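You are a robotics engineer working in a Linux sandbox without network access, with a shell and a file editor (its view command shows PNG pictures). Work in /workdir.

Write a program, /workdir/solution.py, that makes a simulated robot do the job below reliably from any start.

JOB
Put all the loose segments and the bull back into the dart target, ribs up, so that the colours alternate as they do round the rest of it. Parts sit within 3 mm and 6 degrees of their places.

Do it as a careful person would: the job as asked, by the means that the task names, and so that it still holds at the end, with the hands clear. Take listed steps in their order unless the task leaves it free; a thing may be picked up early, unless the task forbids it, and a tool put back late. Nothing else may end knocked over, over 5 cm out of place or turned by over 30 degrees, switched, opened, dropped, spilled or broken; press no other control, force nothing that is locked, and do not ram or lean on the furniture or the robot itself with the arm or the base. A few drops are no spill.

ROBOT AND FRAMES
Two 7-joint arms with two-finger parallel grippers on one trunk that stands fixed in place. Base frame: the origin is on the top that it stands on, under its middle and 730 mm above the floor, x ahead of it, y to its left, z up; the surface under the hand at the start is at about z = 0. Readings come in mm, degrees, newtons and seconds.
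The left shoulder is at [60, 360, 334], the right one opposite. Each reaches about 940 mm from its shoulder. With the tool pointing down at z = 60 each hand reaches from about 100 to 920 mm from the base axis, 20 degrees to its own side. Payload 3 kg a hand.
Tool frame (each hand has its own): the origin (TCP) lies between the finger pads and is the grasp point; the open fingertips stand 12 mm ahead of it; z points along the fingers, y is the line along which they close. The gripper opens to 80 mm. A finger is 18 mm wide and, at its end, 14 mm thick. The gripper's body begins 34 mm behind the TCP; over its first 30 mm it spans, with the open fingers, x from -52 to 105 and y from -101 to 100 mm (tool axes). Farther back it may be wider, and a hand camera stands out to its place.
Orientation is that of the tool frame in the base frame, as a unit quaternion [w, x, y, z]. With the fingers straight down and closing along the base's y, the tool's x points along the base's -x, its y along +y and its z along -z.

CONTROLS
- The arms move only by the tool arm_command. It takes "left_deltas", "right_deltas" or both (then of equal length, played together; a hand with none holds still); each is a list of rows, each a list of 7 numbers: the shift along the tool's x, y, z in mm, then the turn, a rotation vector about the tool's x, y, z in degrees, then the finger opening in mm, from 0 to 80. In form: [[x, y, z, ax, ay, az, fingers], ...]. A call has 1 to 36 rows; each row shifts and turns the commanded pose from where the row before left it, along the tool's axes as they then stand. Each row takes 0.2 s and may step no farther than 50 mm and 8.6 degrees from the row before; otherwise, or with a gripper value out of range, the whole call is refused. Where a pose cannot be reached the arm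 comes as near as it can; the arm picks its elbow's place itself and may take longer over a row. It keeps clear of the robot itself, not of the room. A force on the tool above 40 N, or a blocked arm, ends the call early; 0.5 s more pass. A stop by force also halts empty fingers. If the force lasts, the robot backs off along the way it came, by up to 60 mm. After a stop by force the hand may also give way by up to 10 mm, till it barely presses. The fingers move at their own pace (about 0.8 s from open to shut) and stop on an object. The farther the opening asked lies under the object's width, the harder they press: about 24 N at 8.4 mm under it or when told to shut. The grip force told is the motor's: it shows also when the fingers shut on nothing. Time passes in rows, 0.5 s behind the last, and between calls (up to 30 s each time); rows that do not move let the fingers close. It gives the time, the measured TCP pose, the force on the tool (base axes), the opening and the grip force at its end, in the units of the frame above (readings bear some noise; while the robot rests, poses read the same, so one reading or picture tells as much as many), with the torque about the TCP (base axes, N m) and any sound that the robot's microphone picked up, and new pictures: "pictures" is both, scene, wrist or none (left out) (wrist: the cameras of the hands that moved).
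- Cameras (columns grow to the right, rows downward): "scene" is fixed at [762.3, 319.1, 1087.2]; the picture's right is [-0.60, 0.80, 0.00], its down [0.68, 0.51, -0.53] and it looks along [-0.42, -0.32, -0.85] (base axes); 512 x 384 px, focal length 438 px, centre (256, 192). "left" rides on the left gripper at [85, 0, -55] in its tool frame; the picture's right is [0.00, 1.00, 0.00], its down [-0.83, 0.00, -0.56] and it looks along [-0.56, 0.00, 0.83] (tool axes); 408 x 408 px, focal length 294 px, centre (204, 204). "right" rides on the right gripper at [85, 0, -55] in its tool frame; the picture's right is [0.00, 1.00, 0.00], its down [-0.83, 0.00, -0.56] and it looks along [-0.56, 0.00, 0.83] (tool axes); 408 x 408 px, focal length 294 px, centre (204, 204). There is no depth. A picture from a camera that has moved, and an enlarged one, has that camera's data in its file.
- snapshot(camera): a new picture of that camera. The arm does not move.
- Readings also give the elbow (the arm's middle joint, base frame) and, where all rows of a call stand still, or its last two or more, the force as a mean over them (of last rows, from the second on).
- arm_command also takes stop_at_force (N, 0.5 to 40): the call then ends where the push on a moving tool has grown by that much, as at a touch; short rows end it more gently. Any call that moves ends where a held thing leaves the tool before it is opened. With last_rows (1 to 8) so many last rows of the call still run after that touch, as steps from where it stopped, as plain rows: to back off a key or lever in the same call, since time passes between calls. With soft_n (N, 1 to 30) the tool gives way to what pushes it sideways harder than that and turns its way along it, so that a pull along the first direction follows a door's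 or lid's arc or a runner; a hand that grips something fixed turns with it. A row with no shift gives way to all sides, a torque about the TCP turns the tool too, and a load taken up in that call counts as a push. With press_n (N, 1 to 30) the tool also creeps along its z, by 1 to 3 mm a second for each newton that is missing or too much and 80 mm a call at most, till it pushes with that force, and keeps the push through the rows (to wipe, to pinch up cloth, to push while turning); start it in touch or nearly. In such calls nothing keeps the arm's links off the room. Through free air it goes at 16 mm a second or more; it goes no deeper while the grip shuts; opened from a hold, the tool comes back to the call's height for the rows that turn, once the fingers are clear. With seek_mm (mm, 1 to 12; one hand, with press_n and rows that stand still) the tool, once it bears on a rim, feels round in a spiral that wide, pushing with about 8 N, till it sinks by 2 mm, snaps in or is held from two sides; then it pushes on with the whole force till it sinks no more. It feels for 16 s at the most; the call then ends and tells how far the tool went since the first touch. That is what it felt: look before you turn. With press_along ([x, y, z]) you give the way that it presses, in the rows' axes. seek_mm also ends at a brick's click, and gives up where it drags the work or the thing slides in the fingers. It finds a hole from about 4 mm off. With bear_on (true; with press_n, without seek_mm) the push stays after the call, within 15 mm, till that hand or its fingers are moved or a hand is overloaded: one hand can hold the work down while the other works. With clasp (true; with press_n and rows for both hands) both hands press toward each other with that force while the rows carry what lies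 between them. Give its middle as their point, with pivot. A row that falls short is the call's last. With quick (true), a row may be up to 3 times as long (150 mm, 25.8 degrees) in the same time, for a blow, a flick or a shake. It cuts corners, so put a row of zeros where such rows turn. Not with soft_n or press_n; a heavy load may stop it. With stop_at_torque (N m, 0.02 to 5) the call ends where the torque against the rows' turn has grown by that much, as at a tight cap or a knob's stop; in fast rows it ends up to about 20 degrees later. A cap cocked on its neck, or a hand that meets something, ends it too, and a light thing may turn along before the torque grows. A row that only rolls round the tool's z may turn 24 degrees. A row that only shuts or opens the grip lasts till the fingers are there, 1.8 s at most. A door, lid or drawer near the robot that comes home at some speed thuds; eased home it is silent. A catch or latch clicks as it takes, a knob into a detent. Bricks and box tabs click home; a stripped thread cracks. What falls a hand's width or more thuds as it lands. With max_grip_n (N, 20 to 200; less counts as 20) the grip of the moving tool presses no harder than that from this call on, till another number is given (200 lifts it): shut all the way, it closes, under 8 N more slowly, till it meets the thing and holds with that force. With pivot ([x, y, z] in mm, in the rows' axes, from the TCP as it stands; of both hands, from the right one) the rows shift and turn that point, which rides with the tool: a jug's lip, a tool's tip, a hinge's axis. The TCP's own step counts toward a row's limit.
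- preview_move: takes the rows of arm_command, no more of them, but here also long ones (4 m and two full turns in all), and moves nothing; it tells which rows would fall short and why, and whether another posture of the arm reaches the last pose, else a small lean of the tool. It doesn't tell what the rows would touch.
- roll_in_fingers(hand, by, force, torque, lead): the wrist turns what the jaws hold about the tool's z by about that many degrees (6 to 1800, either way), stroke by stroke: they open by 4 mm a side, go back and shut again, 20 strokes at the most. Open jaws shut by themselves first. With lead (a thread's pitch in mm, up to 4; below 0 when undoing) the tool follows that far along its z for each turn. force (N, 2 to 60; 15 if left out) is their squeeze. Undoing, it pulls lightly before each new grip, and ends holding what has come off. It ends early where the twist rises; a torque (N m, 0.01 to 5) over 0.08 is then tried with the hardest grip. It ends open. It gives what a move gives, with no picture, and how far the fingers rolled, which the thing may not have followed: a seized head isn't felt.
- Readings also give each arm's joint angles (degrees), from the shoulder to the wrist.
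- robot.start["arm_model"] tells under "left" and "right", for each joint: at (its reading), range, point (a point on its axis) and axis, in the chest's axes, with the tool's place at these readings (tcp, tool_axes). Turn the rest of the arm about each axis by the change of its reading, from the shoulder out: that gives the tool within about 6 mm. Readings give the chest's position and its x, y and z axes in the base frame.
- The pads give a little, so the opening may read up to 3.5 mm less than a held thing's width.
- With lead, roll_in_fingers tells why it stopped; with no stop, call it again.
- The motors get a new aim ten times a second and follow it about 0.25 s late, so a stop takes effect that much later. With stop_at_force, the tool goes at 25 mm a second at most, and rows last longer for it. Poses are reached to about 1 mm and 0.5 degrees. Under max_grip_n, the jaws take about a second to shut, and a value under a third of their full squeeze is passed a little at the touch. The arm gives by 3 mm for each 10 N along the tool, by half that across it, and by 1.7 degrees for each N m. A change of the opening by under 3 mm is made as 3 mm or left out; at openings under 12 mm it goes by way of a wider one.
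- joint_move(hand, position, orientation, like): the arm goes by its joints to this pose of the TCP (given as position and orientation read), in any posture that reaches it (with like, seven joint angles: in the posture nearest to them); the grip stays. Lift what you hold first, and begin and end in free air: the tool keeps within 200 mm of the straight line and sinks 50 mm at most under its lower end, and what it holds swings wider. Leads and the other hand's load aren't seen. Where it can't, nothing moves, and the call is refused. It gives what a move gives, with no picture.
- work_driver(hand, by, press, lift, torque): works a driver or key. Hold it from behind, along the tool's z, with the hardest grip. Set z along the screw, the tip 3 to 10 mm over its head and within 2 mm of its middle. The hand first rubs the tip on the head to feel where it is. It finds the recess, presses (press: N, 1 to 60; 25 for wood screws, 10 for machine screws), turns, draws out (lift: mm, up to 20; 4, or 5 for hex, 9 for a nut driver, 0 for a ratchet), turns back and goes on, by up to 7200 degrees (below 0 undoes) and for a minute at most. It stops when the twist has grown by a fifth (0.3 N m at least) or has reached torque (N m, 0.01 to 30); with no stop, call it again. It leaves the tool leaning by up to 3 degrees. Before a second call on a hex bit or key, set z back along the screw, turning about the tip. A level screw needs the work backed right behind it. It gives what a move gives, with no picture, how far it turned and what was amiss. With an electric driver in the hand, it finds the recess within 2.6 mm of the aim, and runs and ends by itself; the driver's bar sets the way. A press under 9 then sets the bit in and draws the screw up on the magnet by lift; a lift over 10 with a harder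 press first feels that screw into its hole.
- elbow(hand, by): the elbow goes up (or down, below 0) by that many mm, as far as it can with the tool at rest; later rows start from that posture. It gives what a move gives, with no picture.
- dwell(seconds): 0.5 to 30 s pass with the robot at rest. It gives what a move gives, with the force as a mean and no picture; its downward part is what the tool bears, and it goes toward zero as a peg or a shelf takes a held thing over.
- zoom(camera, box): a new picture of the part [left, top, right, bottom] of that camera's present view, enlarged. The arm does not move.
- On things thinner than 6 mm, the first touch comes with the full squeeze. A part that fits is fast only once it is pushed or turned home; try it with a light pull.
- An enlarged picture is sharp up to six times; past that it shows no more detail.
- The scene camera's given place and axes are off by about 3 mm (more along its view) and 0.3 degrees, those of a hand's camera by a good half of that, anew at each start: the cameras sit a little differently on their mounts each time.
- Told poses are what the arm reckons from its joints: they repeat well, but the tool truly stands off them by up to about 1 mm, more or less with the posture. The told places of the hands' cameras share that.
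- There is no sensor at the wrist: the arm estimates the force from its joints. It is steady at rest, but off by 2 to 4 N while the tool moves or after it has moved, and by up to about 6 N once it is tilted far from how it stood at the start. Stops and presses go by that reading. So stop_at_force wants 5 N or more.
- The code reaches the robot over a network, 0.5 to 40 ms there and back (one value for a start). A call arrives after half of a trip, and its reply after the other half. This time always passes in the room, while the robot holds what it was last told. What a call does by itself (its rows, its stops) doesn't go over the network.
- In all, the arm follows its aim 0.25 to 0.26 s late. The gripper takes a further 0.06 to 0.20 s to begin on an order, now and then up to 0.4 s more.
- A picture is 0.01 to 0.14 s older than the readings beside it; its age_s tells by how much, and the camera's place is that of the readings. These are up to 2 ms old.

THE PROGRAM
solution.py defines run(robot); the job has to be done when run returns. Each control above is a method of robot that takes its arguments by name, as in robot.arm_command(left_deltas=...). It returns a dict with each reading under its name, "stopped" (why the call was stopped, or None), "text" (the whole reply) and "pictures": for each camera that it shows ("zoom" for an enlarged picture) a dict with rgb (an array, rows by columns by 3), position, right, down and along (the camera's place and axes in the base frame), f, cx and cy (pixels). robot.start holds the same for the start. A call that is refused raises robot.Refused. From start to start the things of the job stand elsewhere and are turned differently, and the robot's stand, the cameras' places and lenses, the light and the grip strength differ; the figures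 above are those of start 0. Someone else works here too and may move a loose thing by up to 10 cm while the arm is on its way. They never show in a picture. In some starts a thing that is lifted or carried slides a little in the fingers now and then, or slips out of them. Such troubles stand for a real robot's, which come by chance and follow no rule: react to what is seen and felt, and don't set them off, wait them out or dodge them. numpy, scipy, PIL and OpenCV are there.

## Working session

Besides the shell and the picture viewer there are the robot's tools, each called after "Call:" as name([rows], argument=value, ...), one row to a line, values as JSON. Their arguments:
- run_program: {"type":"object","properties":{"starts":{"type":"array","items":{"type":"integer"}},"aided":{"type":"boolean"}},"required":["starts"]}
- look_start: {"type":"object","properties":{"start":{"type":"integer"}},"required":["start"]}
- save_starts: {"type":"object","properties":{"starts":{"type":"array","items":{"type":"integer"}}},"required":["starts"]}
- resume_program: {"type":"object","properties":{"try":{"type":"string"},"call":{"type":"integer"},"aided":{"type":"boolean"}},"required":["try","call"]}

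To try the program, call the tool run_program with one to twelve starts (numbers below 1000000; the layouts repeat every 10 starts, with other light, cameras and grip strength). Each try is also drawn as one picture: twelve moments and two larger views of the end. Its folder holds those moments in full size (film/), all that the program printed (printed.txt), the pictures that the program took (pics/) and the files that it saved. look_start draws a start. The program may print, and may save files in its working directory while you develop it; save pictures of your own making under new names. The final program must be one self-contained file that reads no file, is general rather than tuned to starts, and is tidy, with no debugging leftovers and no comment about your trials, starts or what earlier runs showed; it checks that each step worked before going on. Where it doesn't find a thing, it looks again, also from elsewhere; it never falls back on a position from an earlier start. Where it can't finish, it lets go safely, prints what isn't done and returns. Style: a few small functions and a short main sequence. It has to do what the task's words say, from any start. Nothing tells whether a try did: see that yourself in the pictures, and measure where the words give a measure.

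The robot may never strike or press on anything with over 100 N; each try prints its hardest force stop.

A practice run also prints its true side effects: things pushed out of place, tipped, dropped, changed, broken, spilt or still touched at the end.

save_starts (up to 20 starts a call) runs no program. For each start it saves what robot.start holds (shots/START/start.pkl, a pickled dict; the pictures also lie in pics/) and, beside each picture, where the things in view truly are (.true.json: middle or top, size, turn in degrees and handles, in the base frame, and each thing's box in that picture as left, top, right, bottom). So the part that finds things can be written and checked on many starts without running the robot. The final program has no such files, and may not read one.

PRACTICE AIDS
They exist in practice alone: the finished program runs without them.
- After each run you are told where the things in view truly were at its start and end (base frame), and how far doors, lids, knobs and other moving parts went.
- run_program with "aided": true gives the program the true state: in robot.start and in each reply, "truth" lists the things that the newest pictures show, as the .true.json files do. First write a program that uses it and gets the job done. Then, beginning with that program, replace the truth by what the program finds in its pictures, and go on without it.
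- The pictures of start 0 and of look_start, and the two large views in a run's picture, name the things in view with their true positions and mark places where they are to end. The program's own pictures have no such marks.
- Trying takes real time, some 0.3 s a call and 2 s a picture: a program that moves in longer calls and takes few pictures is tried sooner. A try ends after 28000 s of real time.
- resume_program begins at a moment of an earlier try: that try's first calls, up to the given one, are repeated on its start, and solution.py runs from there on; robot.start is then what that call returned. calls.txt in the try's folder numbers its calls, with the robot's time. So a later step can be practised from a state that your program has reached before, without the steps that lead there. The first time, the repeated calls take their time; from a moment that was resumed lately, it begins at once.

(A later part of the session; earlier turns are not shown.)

```bash
cd /workdir && cat src/d_shapes.py src/e_vision.py
```

```text
# ---------------------------------------------------------------- the board and its parts

SECTOR = 18
RIM, WALL_TOP, CELL_FLOOR, BODY, RIB_TOP = 224, 22, 8, 16, 26
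ROUND_WALLS = ((9.5, 1.05), (23.1, 1.6), (106, 1), (124, 1), (179, 1), (197, 1))     # radius, half the thickness


def arc(radius, first, last, count):
    angles = np.radians(np.linspace(first, last, count))
    return radius * np.c_[np.cos(angles), np.sin(angles)]


def box(x, y):
    return np.array([(x, -y), (x, y), (-x, y), (-x, -y)], float) / 2


def at_height(outline, z):
    return np.c_[outline, np.full(len(outline), z)]


def subdivided(outline, step=2.0):
    return np.vstack([np.linspace(a, b, int(norm(b - a) / step) + 1, endpoint=False)
                      for a, b in zip(outline, np.roll(outline, -1, 0))])


def skin(outline, low, high):
    """Points 2 mm apart on a prism, each followed by its outward normal."""
    ahead, grid = np.roll(outline, -1, 0), np.mgrid[-59:60:2, -29:30:2].reshape(2, -1).T
    outward = np.cross(at_height(unit(ahead - outline), 0), [0, 0, 1])
    cap = grid[[cv2.pointPolygonTest(np.float32(outline), point, False) > 0 for point in grid.tolist()]]
    return np.vstack([np.c_[at_height((outline + ahead) / 2, z), outward] for z in range(low + 1, high, 2)]
                     + [np.c_[at_height(cap, z), at_height(0 * cap, side)] for z, side in ((low, -1), (high, 1))])


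class Shape:
    """A kind of part, made of upright prisms. Its origin lies under the middle of the rib, and x points outward."""

    def __init__(self, name, prisms, seat=0.0, grips=(), bore=0):
        self.name, self.seat, self.round = name, seat, not seat
        self.grips = grips or range(0, 360, 45)    # the tool's yaws at which the fingers fit between the ribs
        self.prisms = [(subdivided(outline), low, high) for outline, low, high in prisms]
        self.corners = [np.vstack([at_height(outline, low), at_height(outline, high)]) for outline, low, high in prisms]
        self.handle, self.height = prisms[-1][0], prisms[-1][2]
        points = np.vstack([skin(*prism) for prism in self.prisms])
        joint = (points[:, 2] == BODY) & (abs(points[:, :2]) < self.handle.max(0)).all(1)
        self.skin, self.normals = np.hsplit(points[~joint & (norm(points[:, :2], axis=1) > bore)], 2)
        self.middle = (self.skin.min(0) + self.skin.max(0)) / 2

    def span(self, yaw):
        """How wide the rib is in this direction."""
        return np.ptp(self.handle @ arc(1, yaw, yaw, 1)[0])

    def edges(self, view, pose):
        """Points on the edges that the camera sees, the directions of these, and which points lie on the outline."""
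        eye, found = moved(inv(pose), view.eye[None])[0], []
        for index, (outline, low, high) in enumerate(self.prisms):
            along = at_height(unit(np.roll(outline, -1, 0) - outline), 0)
            middles = (outline + np.roll(outline, -1, 0)) / 2
            facing = np.cross(eye - at_height(middles, 0), along)[:, 2] > 0
            sets = [(at_height(middles, z)[facing | seen], along[facing | seen], (facing != seen)[facing | seen])
                    for z, seen in ((low, eye[2] < low), (high, eye[2] > high))[index:]]
            limb = facing != np.roll(facing, 1)
            upright = limb | facing & ((along * np.roll(along, 1, 0)).sum(1) < 0.8)
            sets += [(at_height(outline[upright], z), np.tile([0, 0, 1.0], (upright.sum(), 1)), limb[upright])
                     for z in np.arange(low + 2, high - 1, 2)]
            points, directions, outer = (np.concatenate(column) for column in zip(*sets))
            covered = np.zeros(len(points), bool)
            if len(self.prisms) > 1:
                covered = view.within(moved(pose, points), moved(pose, self.corners[1 - index]))
            hidden = covered & ((eye[2] > BODY) == (index == 0))
            found.append((points[~hidden], directions[~hidden], (outer & ~covered)[~hidden]))
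        return [np.concatenate(column) for column in zip(*found)]


def segment(name, inner, outer, seat, rib, grips):
    outside, inside = (SECTOR / 2 - np.degrees(np.arcsin(1.55 / radius)) for radius in (outer, inner))
    body = np.vstack([arc(outer, -outside, outside, 7), arc(inner, inside, -inside, 5)]) - [seat, 0]
    return Shape(name, [(body, 0, BODY), (box(*rib), BODY, RIB_TOP)], seat, grips)


def cylinder(name, radius, height, bore=0):
    return Shape(name, [(arc(radius, 0, 345, 24), 0, height)], bore=bore)


NARROW = segment("narrow segment", 25.3, 104.5, 76.5, (24, 8), (90, 270))
SHORT = segment("short ring segment", 107.5, 122.5, 115, (8, 20), (90, 270))
WIDE = segment("wide segment", 125.5, 177.5, 151.5, (24, 8), (0, 90, 180, 270))
LONG = segment("long ring segment", 180.5, 195.5, 188, (8, 20), (0, 90, 180, 270))
RING, PLUG, BLOCK = cylinder("bull ring", 20.9, 26, 11), cylinder("bull plug", 7.8, 36), cylinder("block", 17, 22)
SHAPES = {"yellow": (NARROW, WIDE), "black": (NARROW, WIDE), "green": (SHORT, LONG, RING), "red": (SHORT, LONG, PLUG)}


def wall_edges():
    """Points on both edges of the walls' tops, and directions that have the wall on their left."""
    points, directions = [], []
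    for side in (1, -1):
        for radius, half in ROUND_WALLS:
            outward = at_height(arc(1, -5.5, 5.5, 1 + int(radius / 28)), 0)
            points.append(outward * (radius + side * half))
            directions.append(side * np.cross([0, 0, 1], outward))
        radii = np.r_[34:102:7, 112, 118, 130:176:7, 185, 191]
        points.append(moved(turn(z=SECTOR / 2), np.c_[radii, np.full(len(radii), -side), 0 * radii]))
        directions.append(np.tile(side * turn(z=SECTOR / 2)[:3, 0], (len(radii), 1)))
    turns = turn(z=np.arange(0, 360, SECTOR))
    return (moved(turns, np.vstack(points)).reshape(-1, 3) + [0, 0, WALL_TOP],
            moved(turns, np.vstack(directions)).reshape(-1, 3))


def pad_edges():
    """The like for the dark pads of the wide open fingers, in the tool's frame."""
    ends = np.array([[(-8.8, 41, -5.5), (-8.8, 47.8, -5.5)], [(-7.8, 48.8, -5.5), (7.8, 48.8, -5.5)],
                     [(8.8, 49.7, -4.5), (8.8, 49.7, 8.3)], [(8.8, 48.7, 9.3), (8.8, 41, 9.3)]])
    points = np.linspace(ends[:, 0], ends[:, 1], 8).reshape(-1, 3)
    directions = np.tile(unit(ends[:, 1] - ends[:, 0]), (8, 1))
    return np.vstack([points * [1, -1, 1], points]), np.vstack([directions * [1, -1, 1], -directions]), np.ones(64, bool)


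def wall_tops():
    """The corners of short pieces of the walls' tops."""
    pieces = [np.vstack([arc(radius - half, first, first + 6, 2), arc(radius + half, first, first + 6, 2)])
              for radius, half in ROUND_WALLS for first in (-9, -3, 3)]
    pieces = [at_height(piece, WALL_TOP) for piece in pieces] + [moved(turn(z=SECTOR / 2), at_height(box(174, 2) + [110, 0], WALL_TOP))]
    return moved(turn(z=np.arange(0, 360, SECTOR)), np.vstack(pieces)).reshape(-1, 4, 3)


WALLS, WALL_TOPS, PADS = wall_edges(), wall_tops(), pad_edges()
DISC = np.vstack([at_height(arc(RIM, 0, 355, 72), z) for z in (0, WALL_TOP)])


@dataclass(eq=False)
class Thing:
    """A part or a block where it was last seen, or a cell and the part that belongs in it."""
    shape: Shape
    colour: str
    pose: np.ndarray
    score: float = 0.0                             # how clearly it was seen
    put_off: int = 0
    failed: list = field(default_factory=list)     # the tool's axes in the grasps that didn't work

    def __str__(self):
        return f"{self.colour} {self.shape.name} at {self.pose[0, 3]:.0f}, {self.pose[1, 3]:.0f}"

    @property
    def middle(self):
        return moved(self.pose, self.shape.middle[None])[0]

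    @property
    def stands(self):
        """Whether it's upright on the table."""
        return self.pose[2, 2] > 0.999 and self.pose[2, 3] < 1

    def like(self, other):
        return self.shape is other.shape and self.colour == other.colour


# ---------------------------------------------------------------- seeing

STEPS = np.array([shift(*step) for step in 0.1 * np.eye(3)] + [turn(*step) for step in 0.1 * np.eye(3)])


def sample(image, pixels):
    return cv2.remap(image, pixels.astype(np.float32), None, cv2.INTER_CUBIC)


def slopes(image):
    smooth = cv2.GaussianBlur(np.sqrt(image + 4), (0, 0), 0.6)
    return [np.gradient(smooth, axis=axis) for axis in (1, 0)]


class View:
    """A picture with its camera. `free` marks the pixels that the robot doesn't cover."""

    def __init__(self, picture):
        camera = shift(*picture["position"])
        camera[:3, :3] = Rotation.from_matrix([picture["right"], picture["down"], picture["along"]]).as_matrix().T
        self.place(camera)
        self.f, self.centre = picture["f"], np.array([picture["cx"], picture["cy"]]) - 0.5
        rgb = picture["rgb"].astype(np.float32)
        grey = (rgb.max(2) < 1.6 * rgb.min(2)) & (rgb.sum(2) >= np.median(rgb.sum(2)))
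        white = np.median(rgb[grey], 0) + 1 if grey.any() else np.ones(3, np.float32)
        self.rgb = rgb * (white.mean() / white)
        self.free = np.ones(rgb.shape[:2], np.uint8)
        self.slopes, self.pale_slopes = slopes(self.rgb), slopes(self.rgb.min(2))
        self.tints = self.find_tints()

    def place(self, camera):
        self.camera, self.eye, self.axes = camera, camera[:3, 3], camera[:3, :3].T

    def find_tints(self):
        """How much each pixel looks like each colour: about 1 on such a part, 0 on the table."""
        smooth = cv2.GaussianBlur(self.rgb, (0, 0), 0.7)
        red, green, blue = np.moveaxis(smooth / (smooth.sum(2, keepdims=True) + 50), 2, 0)
        tints = {"red": (red - green - 1.5 * abs(green - blue)) / 0.18,
                 "green": (np.minimum(green - red, 3 * (green - blue) + 0.06) - 0.02) / 0.08,
                 "yellow": (green - blue - abs(red - green) - 0.04) / 0.07,
                 "wood": np.minimum(np.minimum(red - green, green - blue), 0.26 - abs(green - blue)) / 0.08}
        coloured = cv2.dilate(np.max([tints[colour] for colour in ("red", "green", "yellow")], 0), np.ones((3, 3)))
        light = smooth.mean(2) + 8
        size = int(np.clip(90 * self.f / self.eye[2], 31, 201))
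        dark = np.log(cv2.morphologyEx(light, cv2.MORPH_CLOSE, np.ones((size, size))) / light)
        black = np.clip((dark - 0.35) / 0.6, 0, 1.6) * np.clip(2.5 - 2 * coloured, 0, 1)
        return {colour: np.clip(tint, 0, 1) for colour, tint in tints.items()} | {"black": black}

    def depth(self, points):
        return (points - self.eye) @ self.axes[2]

    def project(self, points):
        local = (points - self.eye) @ self.axes.T
        return self.centre + self.f * local[..., :2] / np.maximum(local[..., 2:], 1)

    def ground(self, pixel, z):
        """The point at height z that a pixel shows."""
        ray = np.r_[(pixel - self.centre) / self.f, 1] @ self.axes
        return self.eye + ray * (z - self.eye[2]) / min(ray[2], -1e-3)

    def paint(self, image, points, value, corner=(0, 0), grow=0):
        """Fills the part of an image that the hull of these points covers."""
        hull = cv2.convexHull(np.clip(16 * (self.project(points) - corner), -1e5, 1e5).astype(np.int32))
        cv2.fillConvexPoly(image, hull, value, shift=4)
        if grow:
            cv2.polylines(image, [hull], True, value, 2 * grow, shift=4)
        return image

    def lookup(self, mask, points):
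        pixels = self.project(points).astype(np.float32).reshape(1, -1, 2)
        return cv2.remap(mask, pixels, None, cv2.INTER_NEAREST).reshape(points.shape[:-1])

    def within(self, points, hull):
        return self.lookup(self.paint(np.zeros_like(self.free), hull, 1, grow=1), points) > 0

    def hide_fingers(self, tool, width):
        for side in (-1, 1):
            for rings in (((9.5, 9, 0.5, 15), (-6, 9, 0.5, 15)), ((-5, 9, 8, 16), (-45, 12, 12, 32))):
                corners = [(x, side * (width / 2 + y), z) for z, half, *ys in rings for x in (-half, half) for y in ys]
                self.paint(self.free, moved(tool, np.array(corners)), 0, grow=2)

    def hide_balls(self, balls):
        for ball, depth in zip(balls, self.depth(balls[:, :3])):
            if depth > ball[3] + 30:
                rim = arc(ball[3], 0, 330, 12) @ np.linalg.svd((ball[:3] - self.eye)[None])[2][1:]
                self.paint(self.free, ball[:3] + rim, 0)


def fit(view, edges, pose, spread, reach, signed=False):
    """Moves a model till its edges lie on those in the picture. Gives its pose and the share of its outline found.

    spread says how far the pose may be off along and about each of its axes, and reach how far to look, in mm.
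    Signed edges have something pale on their left.
    """
    first, prior, score = pose, np.diag(1 / np.square(spread)), 0.0
    scale = view.f / max(view.depth(pose[:3, 3]), 100)
    for span in np.geomspace(max(reach * scale, 2), 1.5, 7):
        points, directions, outer = edges(view, pose)
        pixels = view.project(moved(pose, points))
        along = view.project(moved(pose, points + directions)) - pixels
        seen = (view.lookup(view.free, moved(pose, points)) > 0) & (norm(along, axis=1) > 0.2 * scale)
        if (seen & outer).sum() < 10:
            return pose, 0.0
        points, outer, pixels, across = points[seen], outer[seen], pixels[seen], unit(along[seen]) @ [[0, -1], [1, 0]]
        offsets = np.linspace(-span, span, 31)
        lines = pixels[:, None] + offsets[:, None] * across[:, None]
        du, dv = (np.atleast_3d(sample(image, lines)) for image in (view.pale_slopes if signed else view.slopes))
        change = du * across[:, :1, None] + dv * across[:, 1:, None]
        strength = np.clip(change[..., 0], 0, None) if signed else norm(change, axis=2)
        best = (strength * np.exp(-0.3 * (offsets / span) ** 2)).argmax(1)
        peak = strength[np.arange(len(best)), best]
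        weight = np.clip(peak / 0.5, 0, 1) ** 2 * (best > 0) * (best < 30) * np.where(outer, 1, 0.4)
        rates = ((view.project(moved(pose @ STEPS, points)) - pixels) * across).sum(2).T / 0.1
        drift, step = inv(first) @ pose, np.zeros(6)
        for _ in range(6):
            close = 1 / (1 + ((offsets[best] - rates @ step) / max(span / 3, 0.6)) ** 2)
            weighted = rates.T * weight * close
            step = np.linalg.solve(weighted @ rates + prior,
                                   weighted @ offsets[best] - prior @ np.r_[drift[:3, 3], turn_of(drift)])
        pose, score = pose @ shift(*step[:3]) @ turn(*step[3:]), (weight * close)[outer].mean()
    return pose, score


def rough_board(view):
    """The pose of the board, with x along a yellow sector, from the ten-fold pattern of its colours."""
    step = 3.0
    x, y = np.meshgrid(np.arange(-100, 900, step), np.arange(-900, 900, step), indexing="ij")
    pixels = view.project(np.stack([x, y, np.full_like(x, WALL_TOP)], -1))
    u, v = np.meshgrid(*[np.arange(-66, 67) * step] * 2, indexing="ij")
    radius, wave = np.hypot(u, v), np.exp(10j * np.arctan2(v, u))
    single = (abs(radius - 70) < 34) | (abs(radius - WIDE.seat) < 26)
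    ring = (abs(radius - SHORT.seat) < 8) | (abs(radius - LONG.seat) < 8)
    match = (fftconvolve(sample(view.tints["yellow"], pixels), wave * single, "same")
             + fftconvolve(sample(view.tints["green"] - view.tints["red"], pixels), wave * ring, "same"))
    best = np.unravel_index(abs(match).argmax(), match.shape)
    return standing(x[best], y[best], 0, np.angle(match[best], deg=True) / 10), abs(match[best])


def fit_board(view, pose, reach):
    """Fits the walls' edges, but for those on the camera's side, which the parts in front of them cover."""
    rays = moved(inv(pose), view.eye[None]) - WALLS[0]
    bare = np.cross(rays, WALLS[1])[:, 2] < 0.3 * rays[:, 2]
    edges = WALLS[0][bare], WALLS[1][bare], bare[bare]
    return fit(view, lambda *_: edges, pose, (5, 5, 3, 0.5, 0.5, 2), reach, signed=True)


def best_match(view, colour, shape, poses, reach):
    """Of these poses the one whose silhouette matches the colour best, shifted by up to `reach`, and how well."""
    middles = moved(poses, shape.middle[None])[:, 0]
    scale = view.f / view.depth(middles[0])
    shrink, slack = min(1, 1 / scale), int(reach * scale) + 1
    half = int((norm(shape.corners[0] - shape.middle, axis=1).max() + 9) * scale)
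    corner = np.round(view.project(middles[0])) - half
    window = np.stack(np.meshgrid(*[np.arange(-slack, 2 * half + slack)] * 2), -1) + corner

    def outlines(image):
        image = cv2.resize(image.astype(np.float32), None, fx=shrink, fy=shrink, interpolation=cv2.INTER_AREA)
        return cv2.GaussianBlur(image, (0, 0), 1) - 0.9 * cv2.GaussianBlur(image, (0, 0), 4)

    free = sample(view.free, window)
    patch, best = outlines(sample(view.tints[colour], window) * free), (-1.0, poses[0])
    for pose, middle in zip(poses, middles):
        silhouette = np.zeros((2 * half, 2 * half), np.uint8)
        for corners in shape.corners:
            view.paint(silhouette, moved(pose, corners), 1, corner)
        silhouette *= free[slack:-slack, slack:-slack]
        _, score, _, at = cv2.minMaxLoc(cv2.matchTemplate(patch, outlines(silhouette), cv2.TM_CCORR_NORMED))
        if score > best[0] and silhouette.any():
            found = view.ground(view.project(middle) + np.array(at) / shrink - slack, middle[2])
            best = score, shift(*found - middle) @ pose
    return best


def contrast(view, colour, shape, pose):
    """How much more a part's silhouette shows of its colour than the band round it."""
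    zones, scale = np.zeros_like(view.free), view.f / view.depth(pose[:3, 3])
    for zone, grow in ((1, int(4 * scale) + 2), (2, 0)):
        for corners in shape.corners:
            view.paint(zones, moved(pose, corners), zone, grow=grow)
    band, inside = (view.tints[colour][zones * view.free == zone] for zone in (1, 2))
    return (inside.mean() - band.mean()) / max(inside.mean(), 1) if len(band) and len(inside) else 0.0


def identify(view, colour, pixel):
    """The part on the table that explains the blob at this pixel best."""
    guesses, parts = [], []
    for shape in SHAPES[colour]:
        x, y, _ = view.ground(pixel, shape.middle[2])
        for yaws in [[0]] if shape.round else np.arange(0, 360, 10).reshape(6, -1):
            poses = np.array([standing(x, y, 0, yaw) @ shift(*-shape.middle[:2]) for yaw in yaws])
            guesses.append((*best_match(view, colour, shape, poses, 12), shape))
    best = max(guess[0] for guess in guesses)
    for match, pose, shape in guesses:
        if match > max(0.9 * best, 0.5):
            pose, found = fit(view, shape.edges, pose, (2, 2, 1, 0.3, 0.3, 5), 2)
            match = best_match(view, colour, shape, pose[None], 1)[0]
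            score = match ** 2 * np.sqrt(found) * contrast(view, colour, shape, pose)
            parts.append(Thing(shape, colour, standing(*pose[:2, 3], 0, heading(pose)), score))
    return max(parts, key=lambda part: part.score, default=None)


def refit(view, part):
    """Corrects the pose of a standing part by its edges, which glare doesn't hide, and tells whether it's there."""
    shape, middle = part.shape, shift(*part.shape.middle)
    guesses = part.pose @ middle @ turn(z=[0] if shape.round else [0, 90, 180, 270]) @ inv(middle)
    pose, found = max((fit(view, shape.edges, guess, (3, 3, 1, 0.3, 0.3, 8), reach) for guess in guesses for reach in (3, 7)),
                      key=lambda result: result[1])
    if found > 0.5:
        part.pose = standing(*pose[:2, 3], 0, heading(pose))
    return found > 0.5


def blobs(view, image, z, cut=None):
    """The middles of the patches in an image that are about as large as a part and don't reach into `cut`."""
    patches = cv2.morphologyEx((image > 0.5) * view.free, cv2.MORPH_OPEN, np.ones((3, 3)))
    count, labels, stats, middles = cv2.connectedComponentsWithStats(patches)
    for label in set(range(1, count)) - set([] if cut is None else labels[cut]):
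        depth = view.depth(view.ground(middles[label], z))
        if depth < 800 and 100 < stats[label, cv2.CC_STAT_AREA] * (depth / view.f) ** 2 < 6000:
            yield middles[label]


def things_on_table(view, board):
    """The loose parts that a view shows standing whole, and the blocks round the board."""
    cut = cv2.erode(view.free, np.ones((3, 3)), borderValue=0) == 0
    view = copy(view)
    view.free = view.paint(view.free.copy(), moved(board, DISC), 0, grow=2)
    blocks = [Thing(BLOCK, "wood", shift(*view.ground(pixel, 18)[:2]), 1) for pixel in blobs(view, view.tints["wood"], 18, cut)]
    parts = [identify(view, colour, pixel) for colour in SHAPES for pixel in blobs(view, view.tints[colour], 13, cut)]
    return ([block for block in blocks if apart(block.pose, board) < RIM + 25]
            + [part for part in parts if part and part.score > 0.25 and apart(part.pose, board) > RIM + 3])


def sectors(board):
    """The cells of each sector from the inside out, and last those of the bull."""
    floor = board @ shift(z=CELL_FLOOR)
    return [[Thing(shape, colour, floor @ turn(z=number * SECTOR) @ shift(shape.seat))
             for shape, colour in zip((NARROW, SHORT, WIDE, LONG), 2 * (("yellow", "green"), ("black", "red"))[number % 2])]
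            for number in range(360 // SECTOR)] + [[Thing(RING, "green", floor), Thing(PLUG, "red", floor)]]


def looks_empty(view, cell):
    points = cell.shape.corners[0] * [0.8, 0.8, 0] + [0, 0, BODY]
    return view.lookup(view.tints[cell.colour], moved(cell.pose, points)).mean() < 0.3


def evidence(view, colour, board, things):
    """For each pixel, whether a part of that colour lies over what is known: 1 yes, -1 no, 0 can't be told."""
    known = copy(view)
    seen, found = fit_board(view, board, 5)
    if found > 0.3:
        known.place(board @ inv(seen) @ view.camera)
    names = ["pale", *SHAPES, "wood"]
    expected = known.paint(np.zeros_like(view.free), moved(board, DISC), names.index("black"), grow=1)
    for wall in moved(board, WALL_TOPS):
        known.paint(expected, wall, 0)
    prisms = [(moved(thing.pose, corners), thing) for thing in things for corners in thing.shape.corners]
    for corners, thing in sorted(prisms, key=lambda prism: (prism[0][:, 2].max().round(), -known.depth(prism[0][0]))):
        loose = apart(thing.pose, board) > RIM
        corners[:, 2] = np.maximum(corners[:, 2], 0 if loose else WALL_TOP)
        if known.depth(corners).min() > 30:
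            known.paint(expected, corners, names.index(thing.colour), grow=(5 if loose else 1) * (thing.colour == colour))
    tint = view.tints[colour]
    if colour == "black":                          # under glare a black part shows by hiding the colours behind it
        coloured = np.max([view.tints[name] for name in SHAPES if name != colour], 0)
        tint = np.where((expected > 0) & (expected <= len(SHAPES)), 1 - np.minimum(2 * coloured, 1), np.minimum(tint, 1))
    return (2 * tint - 1) * (expected != names.index(colour)) * view.free


def support(views, images, shape, poses, count):
    """The mean over the views of what these images sum to inside the part's silhouette, in square mm."""
    step, total = max(1, len(shape.skin) // count), 0
    chosen = np.random.default_rng(0).permutation(len(shape.skin))[::step]
    points = moved(poses, shape.skin[chosen])
    for view, image in zip(views, images):
        toward = unit(moved(inv(poses), view.eye[None])[:, 0] - shape.middle)
        total += (view.lookup(image, points) * np.maximum(toward @ shape.normals[chosen].T, 0)).sum(1)
    return 4 * step * total / len(views)


def locate(views, images, shape, point):
    """The pose near a point in which a part explains most of the evidence, however it lies, and how well it does."""
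    def blurred(sigma):
        return [cv2.GaussianBlur(image, (0, 0), sigma * view.f / view.depth(point)) for view, image in zip(views, images)]

    random = np.random.default_rng(0)
    grid = np.mgrid[-60:61:3, -60:61:3, 8:50:3].reshape(3, -1).T.reshape(41, -1, 3) + [*point[:2], 0]
    votes = sum(view.lookup(image, grid) for view, image in zip(views, blurred(6)))
    poses = shift(*np.tile(grid.reshape(-1, 3)[votes.argmax()], (3000, 1)).T)
    poses = poses @ turn(*Rotation.random(len(poses), random).as_rotvec(degrees=True).T)
    for spread in np.geomspace(7, 0.4, 16):
        steps = random.normal(0, spread, (6, 4000 // len(poses), len(poses)))
        steps[:, 0] = 0
        trials = (shift(*steps[:3]) @ poses @ turn(*2.5 * steps[3:])).reshape(-1, 4, 4)
        scores = support(views, blurred(0.4 + spread / 3), shape, trials @ shift(*-shape.middle), 200 if spread > 2 else 500)
        best = scores.reshape(-1, len(poses)).argmax(0) * len(poses) + np.arange(len(poses))
        poses = trials[best[np.argsort(-scores[best])[:max(len(poses) // 2, 16)]]]
    pose = poses[:1] @ shift(*-shape.middle)
    agreed, telling = (support(views, maps, shape, pose, 9999)[0] for maps in (images, np.abs(images)))
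    return pose[0], agreed / (telling + 30)
```

```bash
cd /workdir && cat src/f_plan.py
```

```text
# ---------------------------------------------------------------- planning

LIFT = 48                                          # a part is carried this far over where it stands
UP = shift(z=LIFT)
LEANS, STEEP_LEANS = (0, 13, 26, -13, -21), np.array([-41, -33, -23, -12, 0, 13, 26, 39, 50, 57, 64])
FAIR = 10                                          # a move that costs more is a tight or a shaky one


@dataclass
class Grasp:
    """A way to hold a part. Its poses are the tool's, in the frame of the part or of the place that it goes to."""
    take: np.ndarray                               # before the fingers shut
    hold: np.ndarray                               # once they have centred the part
    put: np.ndarray
    width: float
    opening: float
    cost: float


@dataclass
class Move:
    """A part's way to a cell, or to a spot on the table from which it can be taken to one."""
    cost: float
    arm: Arm
    part: Thing
    grasp: Grasp
    goal: Thing
    postures: tuple                                # over the part and over the goal


class Relief:
    """How high things stand on the table, with some room round them."""

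    def __init__(self, board, things):
        heights = np.zeros((ROOM[1] - ROOM[0])[::-1], np.uint8)
        cv2.circle(heights, (board[:2, 3] - ROOM[0]).astype(int).tolist(), RIM, WALL_TOP + 1, -1)
        points = np.vstack([moved(thing.pose, thing.shape.skin) for thing in things])
        np.maximum.at(heights, self.index(points), points[:, 2].clip(0).round().astype(np.uint8))
        self.heights = cv2.dilate(heights, cv2.getStructuringElement(cv2.MORPH_ELLIPSE, (9, 9)))

    @staticmethod
    def index(points):
        x, y = np.moveaxis((np.clip(points[..., :2], ROOM[0], ROOM[1] - 1) - ROOM[0]).round().astype(int), -1, 0)
        return y, x

    def room(self, poses, points):
        """For each pose the least height of its points over what stands there."""
        points = moved(poses, points)
        return (points[..., 2] - self.heights[self.index(points)]).min(-1)

    def admits(self, tools, opening):
        return (self.room(tools, UNDERSIDE) > 2.5) & (self.room(tools, finger_points(opening)) > 0.5)


def top_grasps(shape):
    """The grasps by the top that fit between the ribs on the board, with the fingertips just clear of the body."""
    grasps = []
    for yaw in shape.grips:
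        for lean in LEANS:
            corner, width = 9 * np.sign(lean), shape.span(yaw + 90)
            tool = (turn(z=yaw) @ shift(corner * (abs(lean) / 45 - 1), 0, shape.height - 9) @ pointing_down(0, lean)
                    @ shift(corner, 0, -12))
            grasps.append(Grasp(tool, tool, tool, width, width + 12, abs(lean) / 13))
    return grasps


def pinches(part, yaw, lean):
    """The poses of a tool, so turned, at which both pads lie on the part, its widths there, and the lesser areas."""
    points, tool = moved(part.pose, part.shape.skin), pointing_down(yaw, lean)
    tips = np.arange(points[:, 2].min() + 2, points[:, 2].max() - 2, 3)
    ahead, height = np.meshgrid(np.arange(-44, 45, 4), tips - moved(tool, FINGERS)[:, 2].min())
    tools = standing(*part.middle[:2], 0, yaw) @ shift(ahead.ravel(), 0, height.ravel()) @ pointing_down(0, lean)
    x, y, z = np.float32(points @ tool[:3, :3]).T[:, None] - np.float32(tools[:, :3, 3] @ tool[:3, :3]).T[..., None]
    between, facing = (abs(x) < 9) & (z < 11), part.shape.normals @ part.pose[:3, :3].T @ tool[:3, 1]
    ends = [np.where(between, side * y, -99).max(1) for side in (1, -1)]
    area = np.min([(between & (z > -6) & (side * y > end[:, None] - 3)) @ np.clip((side * facing - 0.88) / 0.03, 0, 4)
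                   for side, end in zip((1, -1), ends)], 0)
    good = (area > 18) & (ends[0] + ends[1] < 68)
    return (tools @ shift(y=(ends[0] - ends[1]) / 2))[good], (ends[0] + ends[1])[good], area[good]


def righting(shape, hold):
    """For each hold, how the tool stands in the frame of a spot to leave the part as upright as it can, and the cost."""
    tools = pointing_down(0, STEEP_LEANS)
    parts = tools @ inv(hold)[:, None]
    rest = -moved(parts, np.vstack(shape.corners))[..., 2].min(-1)
    least = np.maximum(3 - moved(tools, UNDERSIDE)[..., 2].min(-1), 1 - moved(tools, FINGERS)[..., 2].min(-1))
    height = np.maximum(rest, least)
    up = abs(parts[..., 2, 2]) if shape.round else parts[..., 2, 2]
    cost = np.degrees(np.arccos(np.clip(up, -1, 1))) / 4 + (height - rest) / 2 + abs(STEEP_LEANS) / 26
    best = np.arange(len(hold)), cost.argmin(1)
    spots = standing(*parts[best][:, :2, 3].T, -height[best], heading(parts[best]))
    return inv(spots) @ tools[best[1]], cost[best]


def any_grasps(part, relief, feet):
    """For each turn of the tool the best grasp of a part, however it lies. Near the robot the hand may stand off to one side."""
    grasps = []
    for yaw in heading(part.pose) + np.arange(0, 360, 15):
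        for lean in STEEP_LEANS:
            tools, width, area = (np.concatenate([column] * 3) for column in pinches(part, yaw, lean))
            side = np.repeat([0, 1, -1], len(tools) // 3)
            takes, opening = tools @ shift(y=side * (34 - width / 2)), np.where(side, 80, width + 12)
            good = relief.admits(takes, opening) & ((side == 0) | part.stands)
            if good.any():
                takes, tools, opening, side, width, area = (a[good] for a in (takes, tools, opening, side, width, area))
                balls = np.concatenate([hand_balls(lift @ takes, opening) for lift in (shift(), UP)], 1)
                room = np.minimum(gap(balls, feet) - FROM_ARMS, gap(balls, POLE) - FROM_POLE)
                puts, cost = righting(part.shape, inv(part.pose) @ tools)
                cost += 120 / area + norm(tools[:, :2, 3] - part.middle[:2], axis=1) / 12 + 4 * abs(side) + abs(lean) / 26
                best = np.argmin(np.where(room > 0, cost + crowding(room), np.inf))
                grasps.append(Grasp(*inv(part.pose) @ [takes[best], tools[best]], puts[best], width[best], opening[best], cost[best]))
    return grasps


def reach(arm, things, grasps, tool, relief=None):
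    """For each thing and grasp the strain of the arm to "take" or to "put" there, and its posture over the thing."""
    tools = np.array([thing.pose for thing in things])[:, None] @ [getattr(grasp, tool) for grasp in grasps]
    opening = np.tile([grasp.opening if tool == "take" else grasp.width + 7 for grasp in grasps], (len(things), 1))
    free = norm(tools[..., :2, 3] - arm.shoulder[:2], axis=-1) < 900
    if relief:
        free &= relief.admits(tools, opening)
    strain, q = np.full(free.shape, np.inf), np.zeros((*free.shape, 7))
    if free.any():
        strain[free], q[free] = arm.postures(tools[free], opening[free], LIFT)
    return strain, q


def cheapest(moves):
    return min((move for move in moves if move and np.isfinite(move.cost)), key=lambda move: move.cost, default=None)


def arm_move(arm, part, grasps, goals, reliefs, onward=0):
    """An arm's easiest move of a part to one of the goals. `onward` says how hard it is to go on from each."""
    strain, above = reach(arm, [part], grasps, "take", reliefs[0])
    strain = strain[0] + [grasp.cost + FAIR * sum(norm(axes - (part.pose @ grasp.take)[:3, :3]) < 0.4 for axes in part.failed)
                          for grasp in grasps]
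    usable = [index for index in np.argsort(strain)[:8 if reliefs[1] else None] if np.isfinite(strain[index])]
    if not usable:
        return None
    more, q = reach(arm, goals, [grasps[index] for index in usable], "put", reliefs[1])
    total = strain[usable] + (more.T + onward).T
    goal, best = np.unravel_index(total.argmin(), total.shape)
    return Move(total[goal, best], arm, part, grasps[usable[best]], goals[goal], (above[0, usable[best]], q[goal, best]))


def direct_move(arms, part, cells, relief):
    return cheapest(arm_move(arm, part, top_grasps(part.shape), cells, (relief, None)) for arm in arms)


def relay_move(arms, part, cells, reliefs, spots):
    """A move, with any grasp, to a spot from which one of the arms can take the part to a cell."""
    shape, tops = part.shape, top_grasps(part.shape)
    spots = [Thing(shape, part.colour, pose) for spot in spots for pose in standing(*spot, 0, np.arange(0, 360, 30))
             if reliefs[1].room(pose, shape.skin * [1.2, 1.2, 1]) >= 0]
    onward = np.full(len(spots), np.inf)
    for arm in arms:
        last = reach(arm, cells, tops, "put")[0].min(0) + [grasp.cost for grasp in tops]
        best = [index for index in np.argsort(last)[:4] if np.isfinite(last[index])]
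        if best and spots:
            first = reach(arm, spots, [tops[index] for index in best], "take", reliefs[1])[0]
            onward = np.minimum(onward, (first + last[best]).min(1))
    onward += [(apart(spot.pose, part.pose) + apart(spot.pose, cells[0].pose)) / 300 for spot in spots]
    good = np.flatnonzero(np.isfinite(onward))
    grasps = any_grasps(part, reliefs[0], np.vstack([arm.foot for arm in arms]))
    return cheapest(arm_move(arm, part, grasps, [spots[index] for index in good], reliefs, onward[good])
                    for arm in arms if grasps and len(good))
```

```bash
cd /workdir && cat src/g_job.py; cat dev/debug.py; cat dev/common.py; cat dev/plan.py
```

```text
# ---------------------------------------------------------------- the job

LOOKOUTS = np.array([(x, side * y, 0) for side in (1, -1) for x, y in ((150, 580), (460, 540), (460, 170), (150, 150))])
ALL_ROUND = ((0, 0, 200), (120, 0, 150), (0, 120, 150), (-120, 0, 150), (0, -120, 150))
ORDER = (WIDE, NARROW, LONG, RING, SHORT, PLUG)     # large cells are filled first, so that nothing can fall into them


class Job:
    """What is known of the board, its cells and the loose things, and the steps that fill the cells."""

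    def __init__(self, robot):
        self.robot, self.arms = robot, (Arm(robot, "left"), Arm(robot, "right"))
        self.arms[0].other, self.arms[1].other = self.arms[::-1]
        self.board, self.last = None, None
        self.cells, self.filled, self.fixed, self.things, self.spots = [], [], [], [], []

    def park(self):
        for arm in sorted(self.arms, key=lambda arm: abs(arm.pose[1, 3])):
            arm.park()

    def known(self, but=None):
        return [thing for thing in self.fixed + self.filled + self.things if thing is not but]

    # ---- finding things

    def peer(self, point, offset):
        """A picture of a point by whichever arm gets there, or None."""
        for arm in self.arms[::1 if point[1] > 0 else -1]:
            with suppress(Trouble):
                return arm.peer(point, offset)
        return None

    def find_board(self):
        guess = rough_board(View(self.robot.snapshot(camera="scene")["pictures"]["scene"]))[0]
        for point in [guess[:3, 3], *LOOKOUTS]:
            for _ in range(2):
                view = self.peer(point, (0, 0, 470))
                pose, strength = rough_board(view) if view else (None, 0)
                if strength < 1500:
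                    break
                if apart(pose, shift(*point)) < 30:
                    pose, found = fit_board(view, pose, 4)
                    if found > 0.3:
                        self.board = standing(*pose[:2, 3], 0, heading(pose))
                        return self.read_board(view)
                point = pose[:3, 3]
        raise Trouble("the target wasn't found")

    def read_board(self, view):
        """An empty cell looks black, so a black one is taken to be empty along with the coloured ones of its sector."""
        for sector in sectors(self.board):
            bare = all(looks_empty(view, cell) for cell in sector if cell.colour in ("red", "green"))
            for cell in sector:
                empty = bare and (cell.colour == "black" or looks_empty(view, cell))
                (self.cells if empty else self.fixed).append(cell)
        self.observe(view)

    def observe(self, view):
        """Adds what a view shows on the table to what is known; of two sightings the clearer one counts."""
        for seen in things_on_table(view, self.board) if view else []:
            known = [thing for thing in self.things if thing.colour == seen.colour and norm(thing.middle - seen.middle) < 22]
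            if not known:
                self.things.append(seen)
            elif seen.score > known[0].score:
                known[0].shape, known[0].pose, known[0].score = seen.shape, seen.pose, seen.score

    def missing(self):
        """The parts that empty cells need and that aren't among the known things."""
        return [Thing(cell.shape, cell.colour, cell.pose) for index, cell in enumerate(self.cells)
                if sum(map(cell.like, self.cells[:index + 1])) > sum(map(cell.like, self.things))]

    def survey(self):
        for x, y in ((0, 0), (70, 90), (70, -90)):
            for point in LOOKOUTS + [x, y, 0] if self.missing() else []:
                self.observe(self.peer(point, (x, y, 430)))

    def inspect(self, part, point):
        """Looks at a place from all round. If the part is there, it's added to the known things."""
        views = [view for view in (self.peer(point, offset) for offset in ALL_ROUND) if view]
        images = [evidence(view, part.colour, self.board, self.known()) for view in views]
        pose, score = locate(views, images, part.shape, point) if len(views) > 1 else (None, 0)
        if score < 0.35:
            return False
        part.pose, part.score = pose, np.inf
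        x, y, z = part.middle - [0, 0, part.shape.middle[2]]
        if z < 4 and (abs(pose[2, 2]) if part.shape.round else pose[2, 2]) > 0.95:
            part.pose = standing(x, y, 0, heading(pose)) @ shift(*-part.shape.middle[:2])
        self.things.append(part)
        return True

    def search(self, part):
        """Looks for a part, however it lies: first near where it was, then everywhere."""
        self.things, last, tried = [thing for thing in self.things if thing is not part], np.r_[part.middle[:2], 22], []
        for point in [last, self.board[:3, 3], *LOOKOUTS]:
            view = self.peer(point, (0, 0, 330 if point is last else 450))
            pixels = blobs(view, evidence(view, part.colour, self.board, self.known()), 22) if view else []
            leads = sorted((view.ground(pixel, 22) for pixel in pixels), key=lambda lead: norm(lead - point))
            for lead in [lead for lead in leads if norm(lead - point) < 130][:1] + [last] if point is last else leads[:3]:
                if all(norm(lead - other) > 35 for other in tried):
                    tried.append(lead)
                    if self.inspect(part, lead):
                        return
        print(f"the {part.colour} {part.shape.name} wasn't found")

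    def check_board(self):
        view = self.peer(self.board[:3, 3], (0, 0, 430))
        for cell in [cell for cell in self.filled if view and cell.colour != "black" and looks_empty(view, cell)]:
            self.filled.remove(cell)
            self.cells.append(cell)

    # ---- choosing the next move

    def plan(self, part):
        turns = range(0, 360, 45) if part.shape.round else [0]
        cells = [Thing(cell.shape, cell.colour, cell.pose @ turn(z=yaw)) for cell in self.cells if cell.like(part) for yaw in turns]
        reliefs = Relief(self.board, self.known()), Relief(self.board, self.known(but=part))
        move = direct_move(self.arms, part, cells, reliefs[0]) if part.stands else None
        if move and move.cost < FAIR:
            return move
        spots = [spot for spot in self.spots + [part.middle[:2]] if norm(spot - self.board[:2, 3]) > RIM + 50
                 and all(norm(spot - thing.middle[:2]) > 65 for thing in self.known(but=part))]
        return cheapest([move, relay_move(self.arms, part, cells, reliefs, spots)])

    def next_move(self):
        """Stays with the part in hand. Awkward ones are put off, since the others may make room for them."""
        parts = [thing for thing in self.things if any(map(thing.like, self.cells)) and len(thing.failed) < 12]
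        for part in 2 * sorted(parts, key=lambda part: (part is not self.last, part.put_off, ORDER.index(part.shape),
                                                        -norm(part.middle - [0, np.clip(part.middle[1], -360, 360), 0]))):
            move = self.plan(part)
            if move and (move.cost < FAIR or part.put_off or not part.stands):
                self.last = part
                return move
            part.put_off += 1
        return None

    # ---- the steps of a move

    def approach(self, move):
        """Brings the hand over the part, looks at it, and tells whether the move still suits it."""
        arm, part, grasp, planned = move.arm, move.part, move.grasp, move.part.pose
        arm.grip(80 if arm.clearance(move.postures[0], 80, arm.other.body(PARKED))[0] > 0 else grasp.opening)
        arm.travel(move.postures[0], UP @ planned @ grasp.take)
        if part.stands and not refit(arm.view(), part) and np.isfinite(part.score):
            self.search(part)
            return False
        strain = reach(arm, [part], [grasp], "take", Relief(self.board, self.known()))[0]
        return norm(turn_of(inv(planned) @ part.pose)) < 15 and np.isfinite(strain).all()

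    def pick(self, move):
        arm, part, grasp = move.arm, move.part, move.grasp
        goal = part.pose @ grasp.take
        if not arm.slide(UP @ goal, grasp.opening):
            raise Trouble("the hand doesn't get over the part")
        arm.touch(goal)
        if norm(arm.pose[:3, 3] - goal[:3, 3]) > 4:
            raise Trouble("the fingers don't get down to the part")
        arm.grip(0)
        if not max(4, grasp.width - 12) < arm.width < grasp.width + 6:
            raise Trouble("the fingers don't hold the part")
        if not part.stands and not arm.touch(shift(z=9) @ arm.aim):
            raise Trouble("what the fingers hold doesn't come loose")
        arm.load = moved(inv(grasp.hold), np.vstack(part.shape.corners))
        self.things.remove(part)
        self.spots += [part.middle[:2]] * part.stands
        if not arm.slide(UP @ goal):
            raise Trouble("the part wasn't lifted")

    def in_hand(self, arm, view, shape, held):
        """The pose of the held part in the tool's frame."""
        pose, found = fit(view, shape.edges, arm.pose @ held, (0.7, 0.7, 0.5, 0.5, 0.5, 1), 1.5)
        if found < 0.2:
            raise Trouble("the part isn't seen in the fingers")
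        return inv(arm.pose) @ pose

    def insert(self, move):
        arm, shape = move.arm, move.part.shape
        held = self.in_hand(arm, arm.view(), shape, inv(move.grasp.hold))
        arm.travel(move.postures[1], UP @ move.goal.pose @ move.grasp.put)
        for _ in range(3):
            view = arm.view()
            self.in_hand(arm, view, shape, held)
            for corners in shape.corners:
                view.paint(view.free, moved(arm.pose @ held, corners), 0, grow=5)
            board, found = fit_board(view, self.board, 6)
            goal = board @ inv(self.board) @ move.goal.pose @ inv(held)
            if found < 0.25 or not arm.slide(shift(z=30) @ goal):
                raise Trouble("the part can't be set over its cell")
            arm.touch(goal)
            if 2 < arm.pose[2, 3] - goal[2, 3] < BODY + 3:
                arm.seek()
            if arm.pose[2, 3] - goal[2, 3] < 4:
                return
            arm.slide(shift(z=goal[2, 3] + LIFT - arm.pose[2, 3]) @ arm.pose)
        raise Trouble("the part doesn't go into its cell")

    def tamp(self, move):
        """Lets go of a part in its cell and presses on it with shut fingers, to feel whether it's home."""
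        arm, home = move.arm, (move.goal.pose @ move.grasp.put)[2, 3] + 9
        move.part.pose = move.goal.pose
        arm.release(18)
        arm.grip(0)
        arm.touch(shift(z=home - 6 - arm.pose[2, 3]) @ arm.pose)
        if abs(arm.pose[2, 3] - home) > 2.2:
            raise Trouble("the part isn't home")
        arm.slide(shift(z=LIFT - 9) @ arm.pose)
        cell = next(cell for cell in self.cells if cell.like(move.part) and apart(cell.pose, move.goal.pose) < 1)
        self.cells.remove(cell)
        self.filled.append(cell)

    def set_down(self, move):
        arm, part, goal = move.arm, move.part, move.goal.pose @ move.grasp.put
        arm.travel(move.postures[1], UP @ goal)
        arm.touch(shift(z=-3) @ goal)
        if norm(arm.pose[:3, 3] - goal[:3, 3]) > 15:
            raise Trouble("the part doesn't get down to the table")
        arm.release(LIFT)
        stood, part.pose, part.score = part.stands, move.goal.pose, 0
        self.things.append(part)
        if not stood:
            self.search(part)

    def recover(self, move):
        """Takes a part that is still held back to where it lay, frees the hand, and looks where the part is now."""
        arm, part = move.arm, move.part
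        with suppress(Trouble):
            if len(arm.load) and arm.width > 4:
                arm.slide(shift(z=max(0, LIFT - moved(arm.pose, arm.load)[:, 2].min())) @ arm.pose)
                arm.travel(move.postures[0], UP @ part.pose @ move.grasp.take)
        with suppress(Trouble):
            if len(arm.load) and arm.width > 4:
                arm.touch(shift(z=-3 - moved(arm.pose, arm.load)[:, 2].min()) @ arm.pose)
        if len(arm.load):
            part.pose = arm.pose @ inv(move.grasp.hold)
        arm.release(np.clip(110 - arm.pose[2, 3], 0, 80))
        self.search(part)

    def fill_cells(self):
        for _ in range(120):
            move = self.next_move()
            if not move:
                return
            axes = (move.part.pose @ move.grasp.take)[:3, :3]
            try:
                if self.approach(move):
                    self.pick(move)
                    if apart(move.goal.pose, self.board) > RIM:
                        self.set_down(move)
                    else:
                        self.insert(move)
                        self.tamp(move)
            except Trouble as trouble:
                print(f"{move.part}: {trouble}")
                move.part.failed.append(axes)
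                self.recover(move)


def run(robot):
    job = Job(robot)
    try:
        job.park()
        job.find_board()
        job.survey()
        for _ in range(3):
            job.fill_cells()
            job.check_board()
            if not job.cells:
                break
            for part in job.missing():
                job.search(part)
        job.park()
    except Trouble as trouble:
        print(trouble)
    for cell in job.cells:
        print("not done:", cell)


# ======== dev only
import pickle, time
np.set_printoptions(precision=1, suppress=True, linewidth=200)
LOG = []
_calls = [0]
def _wrap(cls, name, after=None, before=None):
    f = getattr(cls, name)
    def g(self, *a, **k):
        if before: before(self, *a)
        r = f(self, *a, **k)
        if after: after(self, r, *a)
        return r
    setattr(cls, name, g)
def _6(p): return np.r_[p[:3, 3], turn_of(p)]
_note = Arm.note
def note(self, reply):
    _note(self, reply); self.reply = reply; _calls[0] += reply is not self.robot.start
    s = reply.get("stopped")
    if s and not any(w in s for w in ("it sank and bears", "changed by as much")): print("    STOP", round(reply["time"]), s[:150], self.pose[:3, 3], self.width)
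    for line in reply.get("text", "").split("\n"):
        if "sound" in line.lower() or "thud" in line: print("    SOUND", line[:120])
Arm.note = note
_vi = View.__init__
def vi(self, picture):
    _calls[0] += 1; _vi(self, picture); self.n = len(LOG); LOG.append(dict(picture=picture, fits=[]))
View.__init__ = vi
_wrap(Arm, "view", lambda a, v: LOG[v.n].update(arm=a.name, tool=a.pose, width=a.width, q=a.q, camera=v.camera))
_wrap(Job, "find_board", lambda j, r: (print("board", _6(j.board), len(j.cells)), LOG[0].update(board=j.board)))
_wrap(Job, "survey", lambda j, r, *a: print("survey", len([t for t in j.things if t.shape is not BLOCK]), "parts", len([t for t in j.things if t.shape is BLOCK]), "blocks", [str(t) for t in j.things if t.score < .35]))
_wrap(Job, "carry_out", before=lambda j, m: print(f"\n[{len(LOG)} t{m.arm.reply['time']:.0f}] {m.part} {m.arm.name} y{m.grasp.yaw} l{m.grasp.lean} b{m.grasp.back} c{m.cost:.1f} ->", m.goal.pose[:3, 3], "RELAY" * int(m.goal.pose[2, 3] < 3), "call", _calls[0]))
_fit, _state = fit, {}
def fit(view, edges, pose, spread, reach, signed=False):
    r = _fit(view, edges, pose, spread, reach, signed)
    if spread[0] not in (2, 3):
        LOG[view.n]["fits"].append((getattr(edges, "__self__", None) and edges.__self__.name, pose, r[0], r[1]))
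        if VERBOSE: print("  fit", view.n, "board" if signed else "part", _6(inv(pose) @ r[0])[:3 if signed else 6], round(r[1], 2), end='')
    return r
def _touched(a, r, goal): _state["goal"] = goal; VERBOSE and print("  touch", (a.pose - goal)[:3, 3], a.width, end='')
_wrap(Arm, "touch", _touched)
_wrap(Arm, "seek", lambda a, r: VERBOSE and print("  SEEK", (a.pose - _state["goal"])[:3, 3], end=''))
_run = run
def run(robot):
    t = time.time()
    try: _run(robot)
    finally: pickle.dump(LOG, open("log.pkl", "wb")); print("wall", round(time.time() - t), "cpu", round(time.process_time()))
VERBOSE = True
import pickle,json,glob,time,sys,os
exec(''.join(open(f).read() for f in sorted(glob.glob('src/*.py'))))
np.set_printoptions(precision=2,suppress=True,linewidth=200)
def truth(L):
    out={}
    for s in (L%10,L%10+10):
        for f in glob.glob(f'shots/{s}/pics/*.true.json'):
            for t in json.load(open(f))['things']: out[tuple(np.round(np.array(t['centre'][:2])/8))]=t
    return list(out.values())
def draw(view,items,scale=1):
    im=cv2.resize(np.clip(view.rgb*(150/max(60,np.percentile(view.rgb,85))),0,255).astype(np.uint8),None,fx=scale,fy=scale,interpolation=cv2.INTER_CUBIC)
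    for pts,col in items:
        for u in view.project(pts[view.lookup(view.free,pts)>0]): cv2.circle(im,tuple(np.round((u+.5)*scale-.5).astype(int).tolist()),0 if scale<2 else 1,col,-1)
    return im
def sheet(ims,n,name='pics/a.png'):
    ims=list(ims)
    while len(ims)%n: ims.append(ims[0]*0)
    cv2.imwrite(name,np.vstack([np.hstack(ims[i:i+n]) for i in range(0,len(ims),n)])[...,::-1])
def load(run): return pickle.load(open(f'runs/{run}/log.pkl','rb'))
def view_of(e):
    v=View(e['picture'])
    if 'camera' in e: v.place(e['camera'])
    if 'tool' in e: v.hide_fingers(e['tool'],e['width'])
    return v
SH={s.name:s for s in (NARROW,SHORT,WIDE,LONG,RING,PLUG,BLOCK)}
def job_of(L):
    class R: start=pickle.load(open(f'shots/{L}/start.pkl','rb'))
    S=pickle.load(open('dev/scenes.pkl','rb'))[L]; j=Job(R); j.board=S['board']
    A=sum(sectors(j.board),[]); j.cells=[c for c in A if any(n==c.shape.name and apart(p,c.pose)<2 for n,_,p in S['cells'])]; j.fixed=[c for c in A if c not in j.cells]; T=truth(L)
    j.things=[Thing(SH[n],c,p,1) for n,c,p in S['things']]
    j.things=[t for t in j.things if t.shape.round or min(norm(t.middle[:2]-g['centre'][:2]) for g in T)<15]
    for a in j.arms: a.q=PARKED
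    return j
exec(open('dev/common.py').read())
def desc(m):
    t=m.part.pose@m.grasp.take; u=m.goal.pose@m.grasp.put; ln=lambda t:round(np.degrees(np.arcsin(t[2,0])))
    return f'{m.part} {m.arm.name[0]} y{heading(t)-heading(m.part.pose):.0f} l{-ln(t)}>{-ln(u)} z{t[2,3]:.0f} w{m.grasp.width:.0f}/{m.grasp.opening:.0f} c{m.grasp.cost:.0f}/{m.cost:.0f}'
for L in map(int,sys.argv[1:]):
    j=job_of(L); t0=time.time(); out=[]
    for _ in range(60):
        m=j.next_move()
        if not m: break
        relay=apart(m.goal.pose,j.board)>RIM
        if m.cost>11: out.append(desc(m)+'R'*int(relay))
        j.spots.append(m.part.middle[:2])
        if relay: m.part.pose=m.goal.pose
        else: j.things.remove(m.part); c=[c for c in j.cells if c.like(m.part) and apart(c.pose,m.goal.pose)<1][0]; j.cells.remove(c); j.filled.append(c)
    print(L,'moves',_,'%.0fs'%(time.time()-t0),'LEFT',[f'{t} {heading(t.pose):.0f}' for t in j.things if t.shape is not BLOCK],'\n    ',out,flush=True)
```

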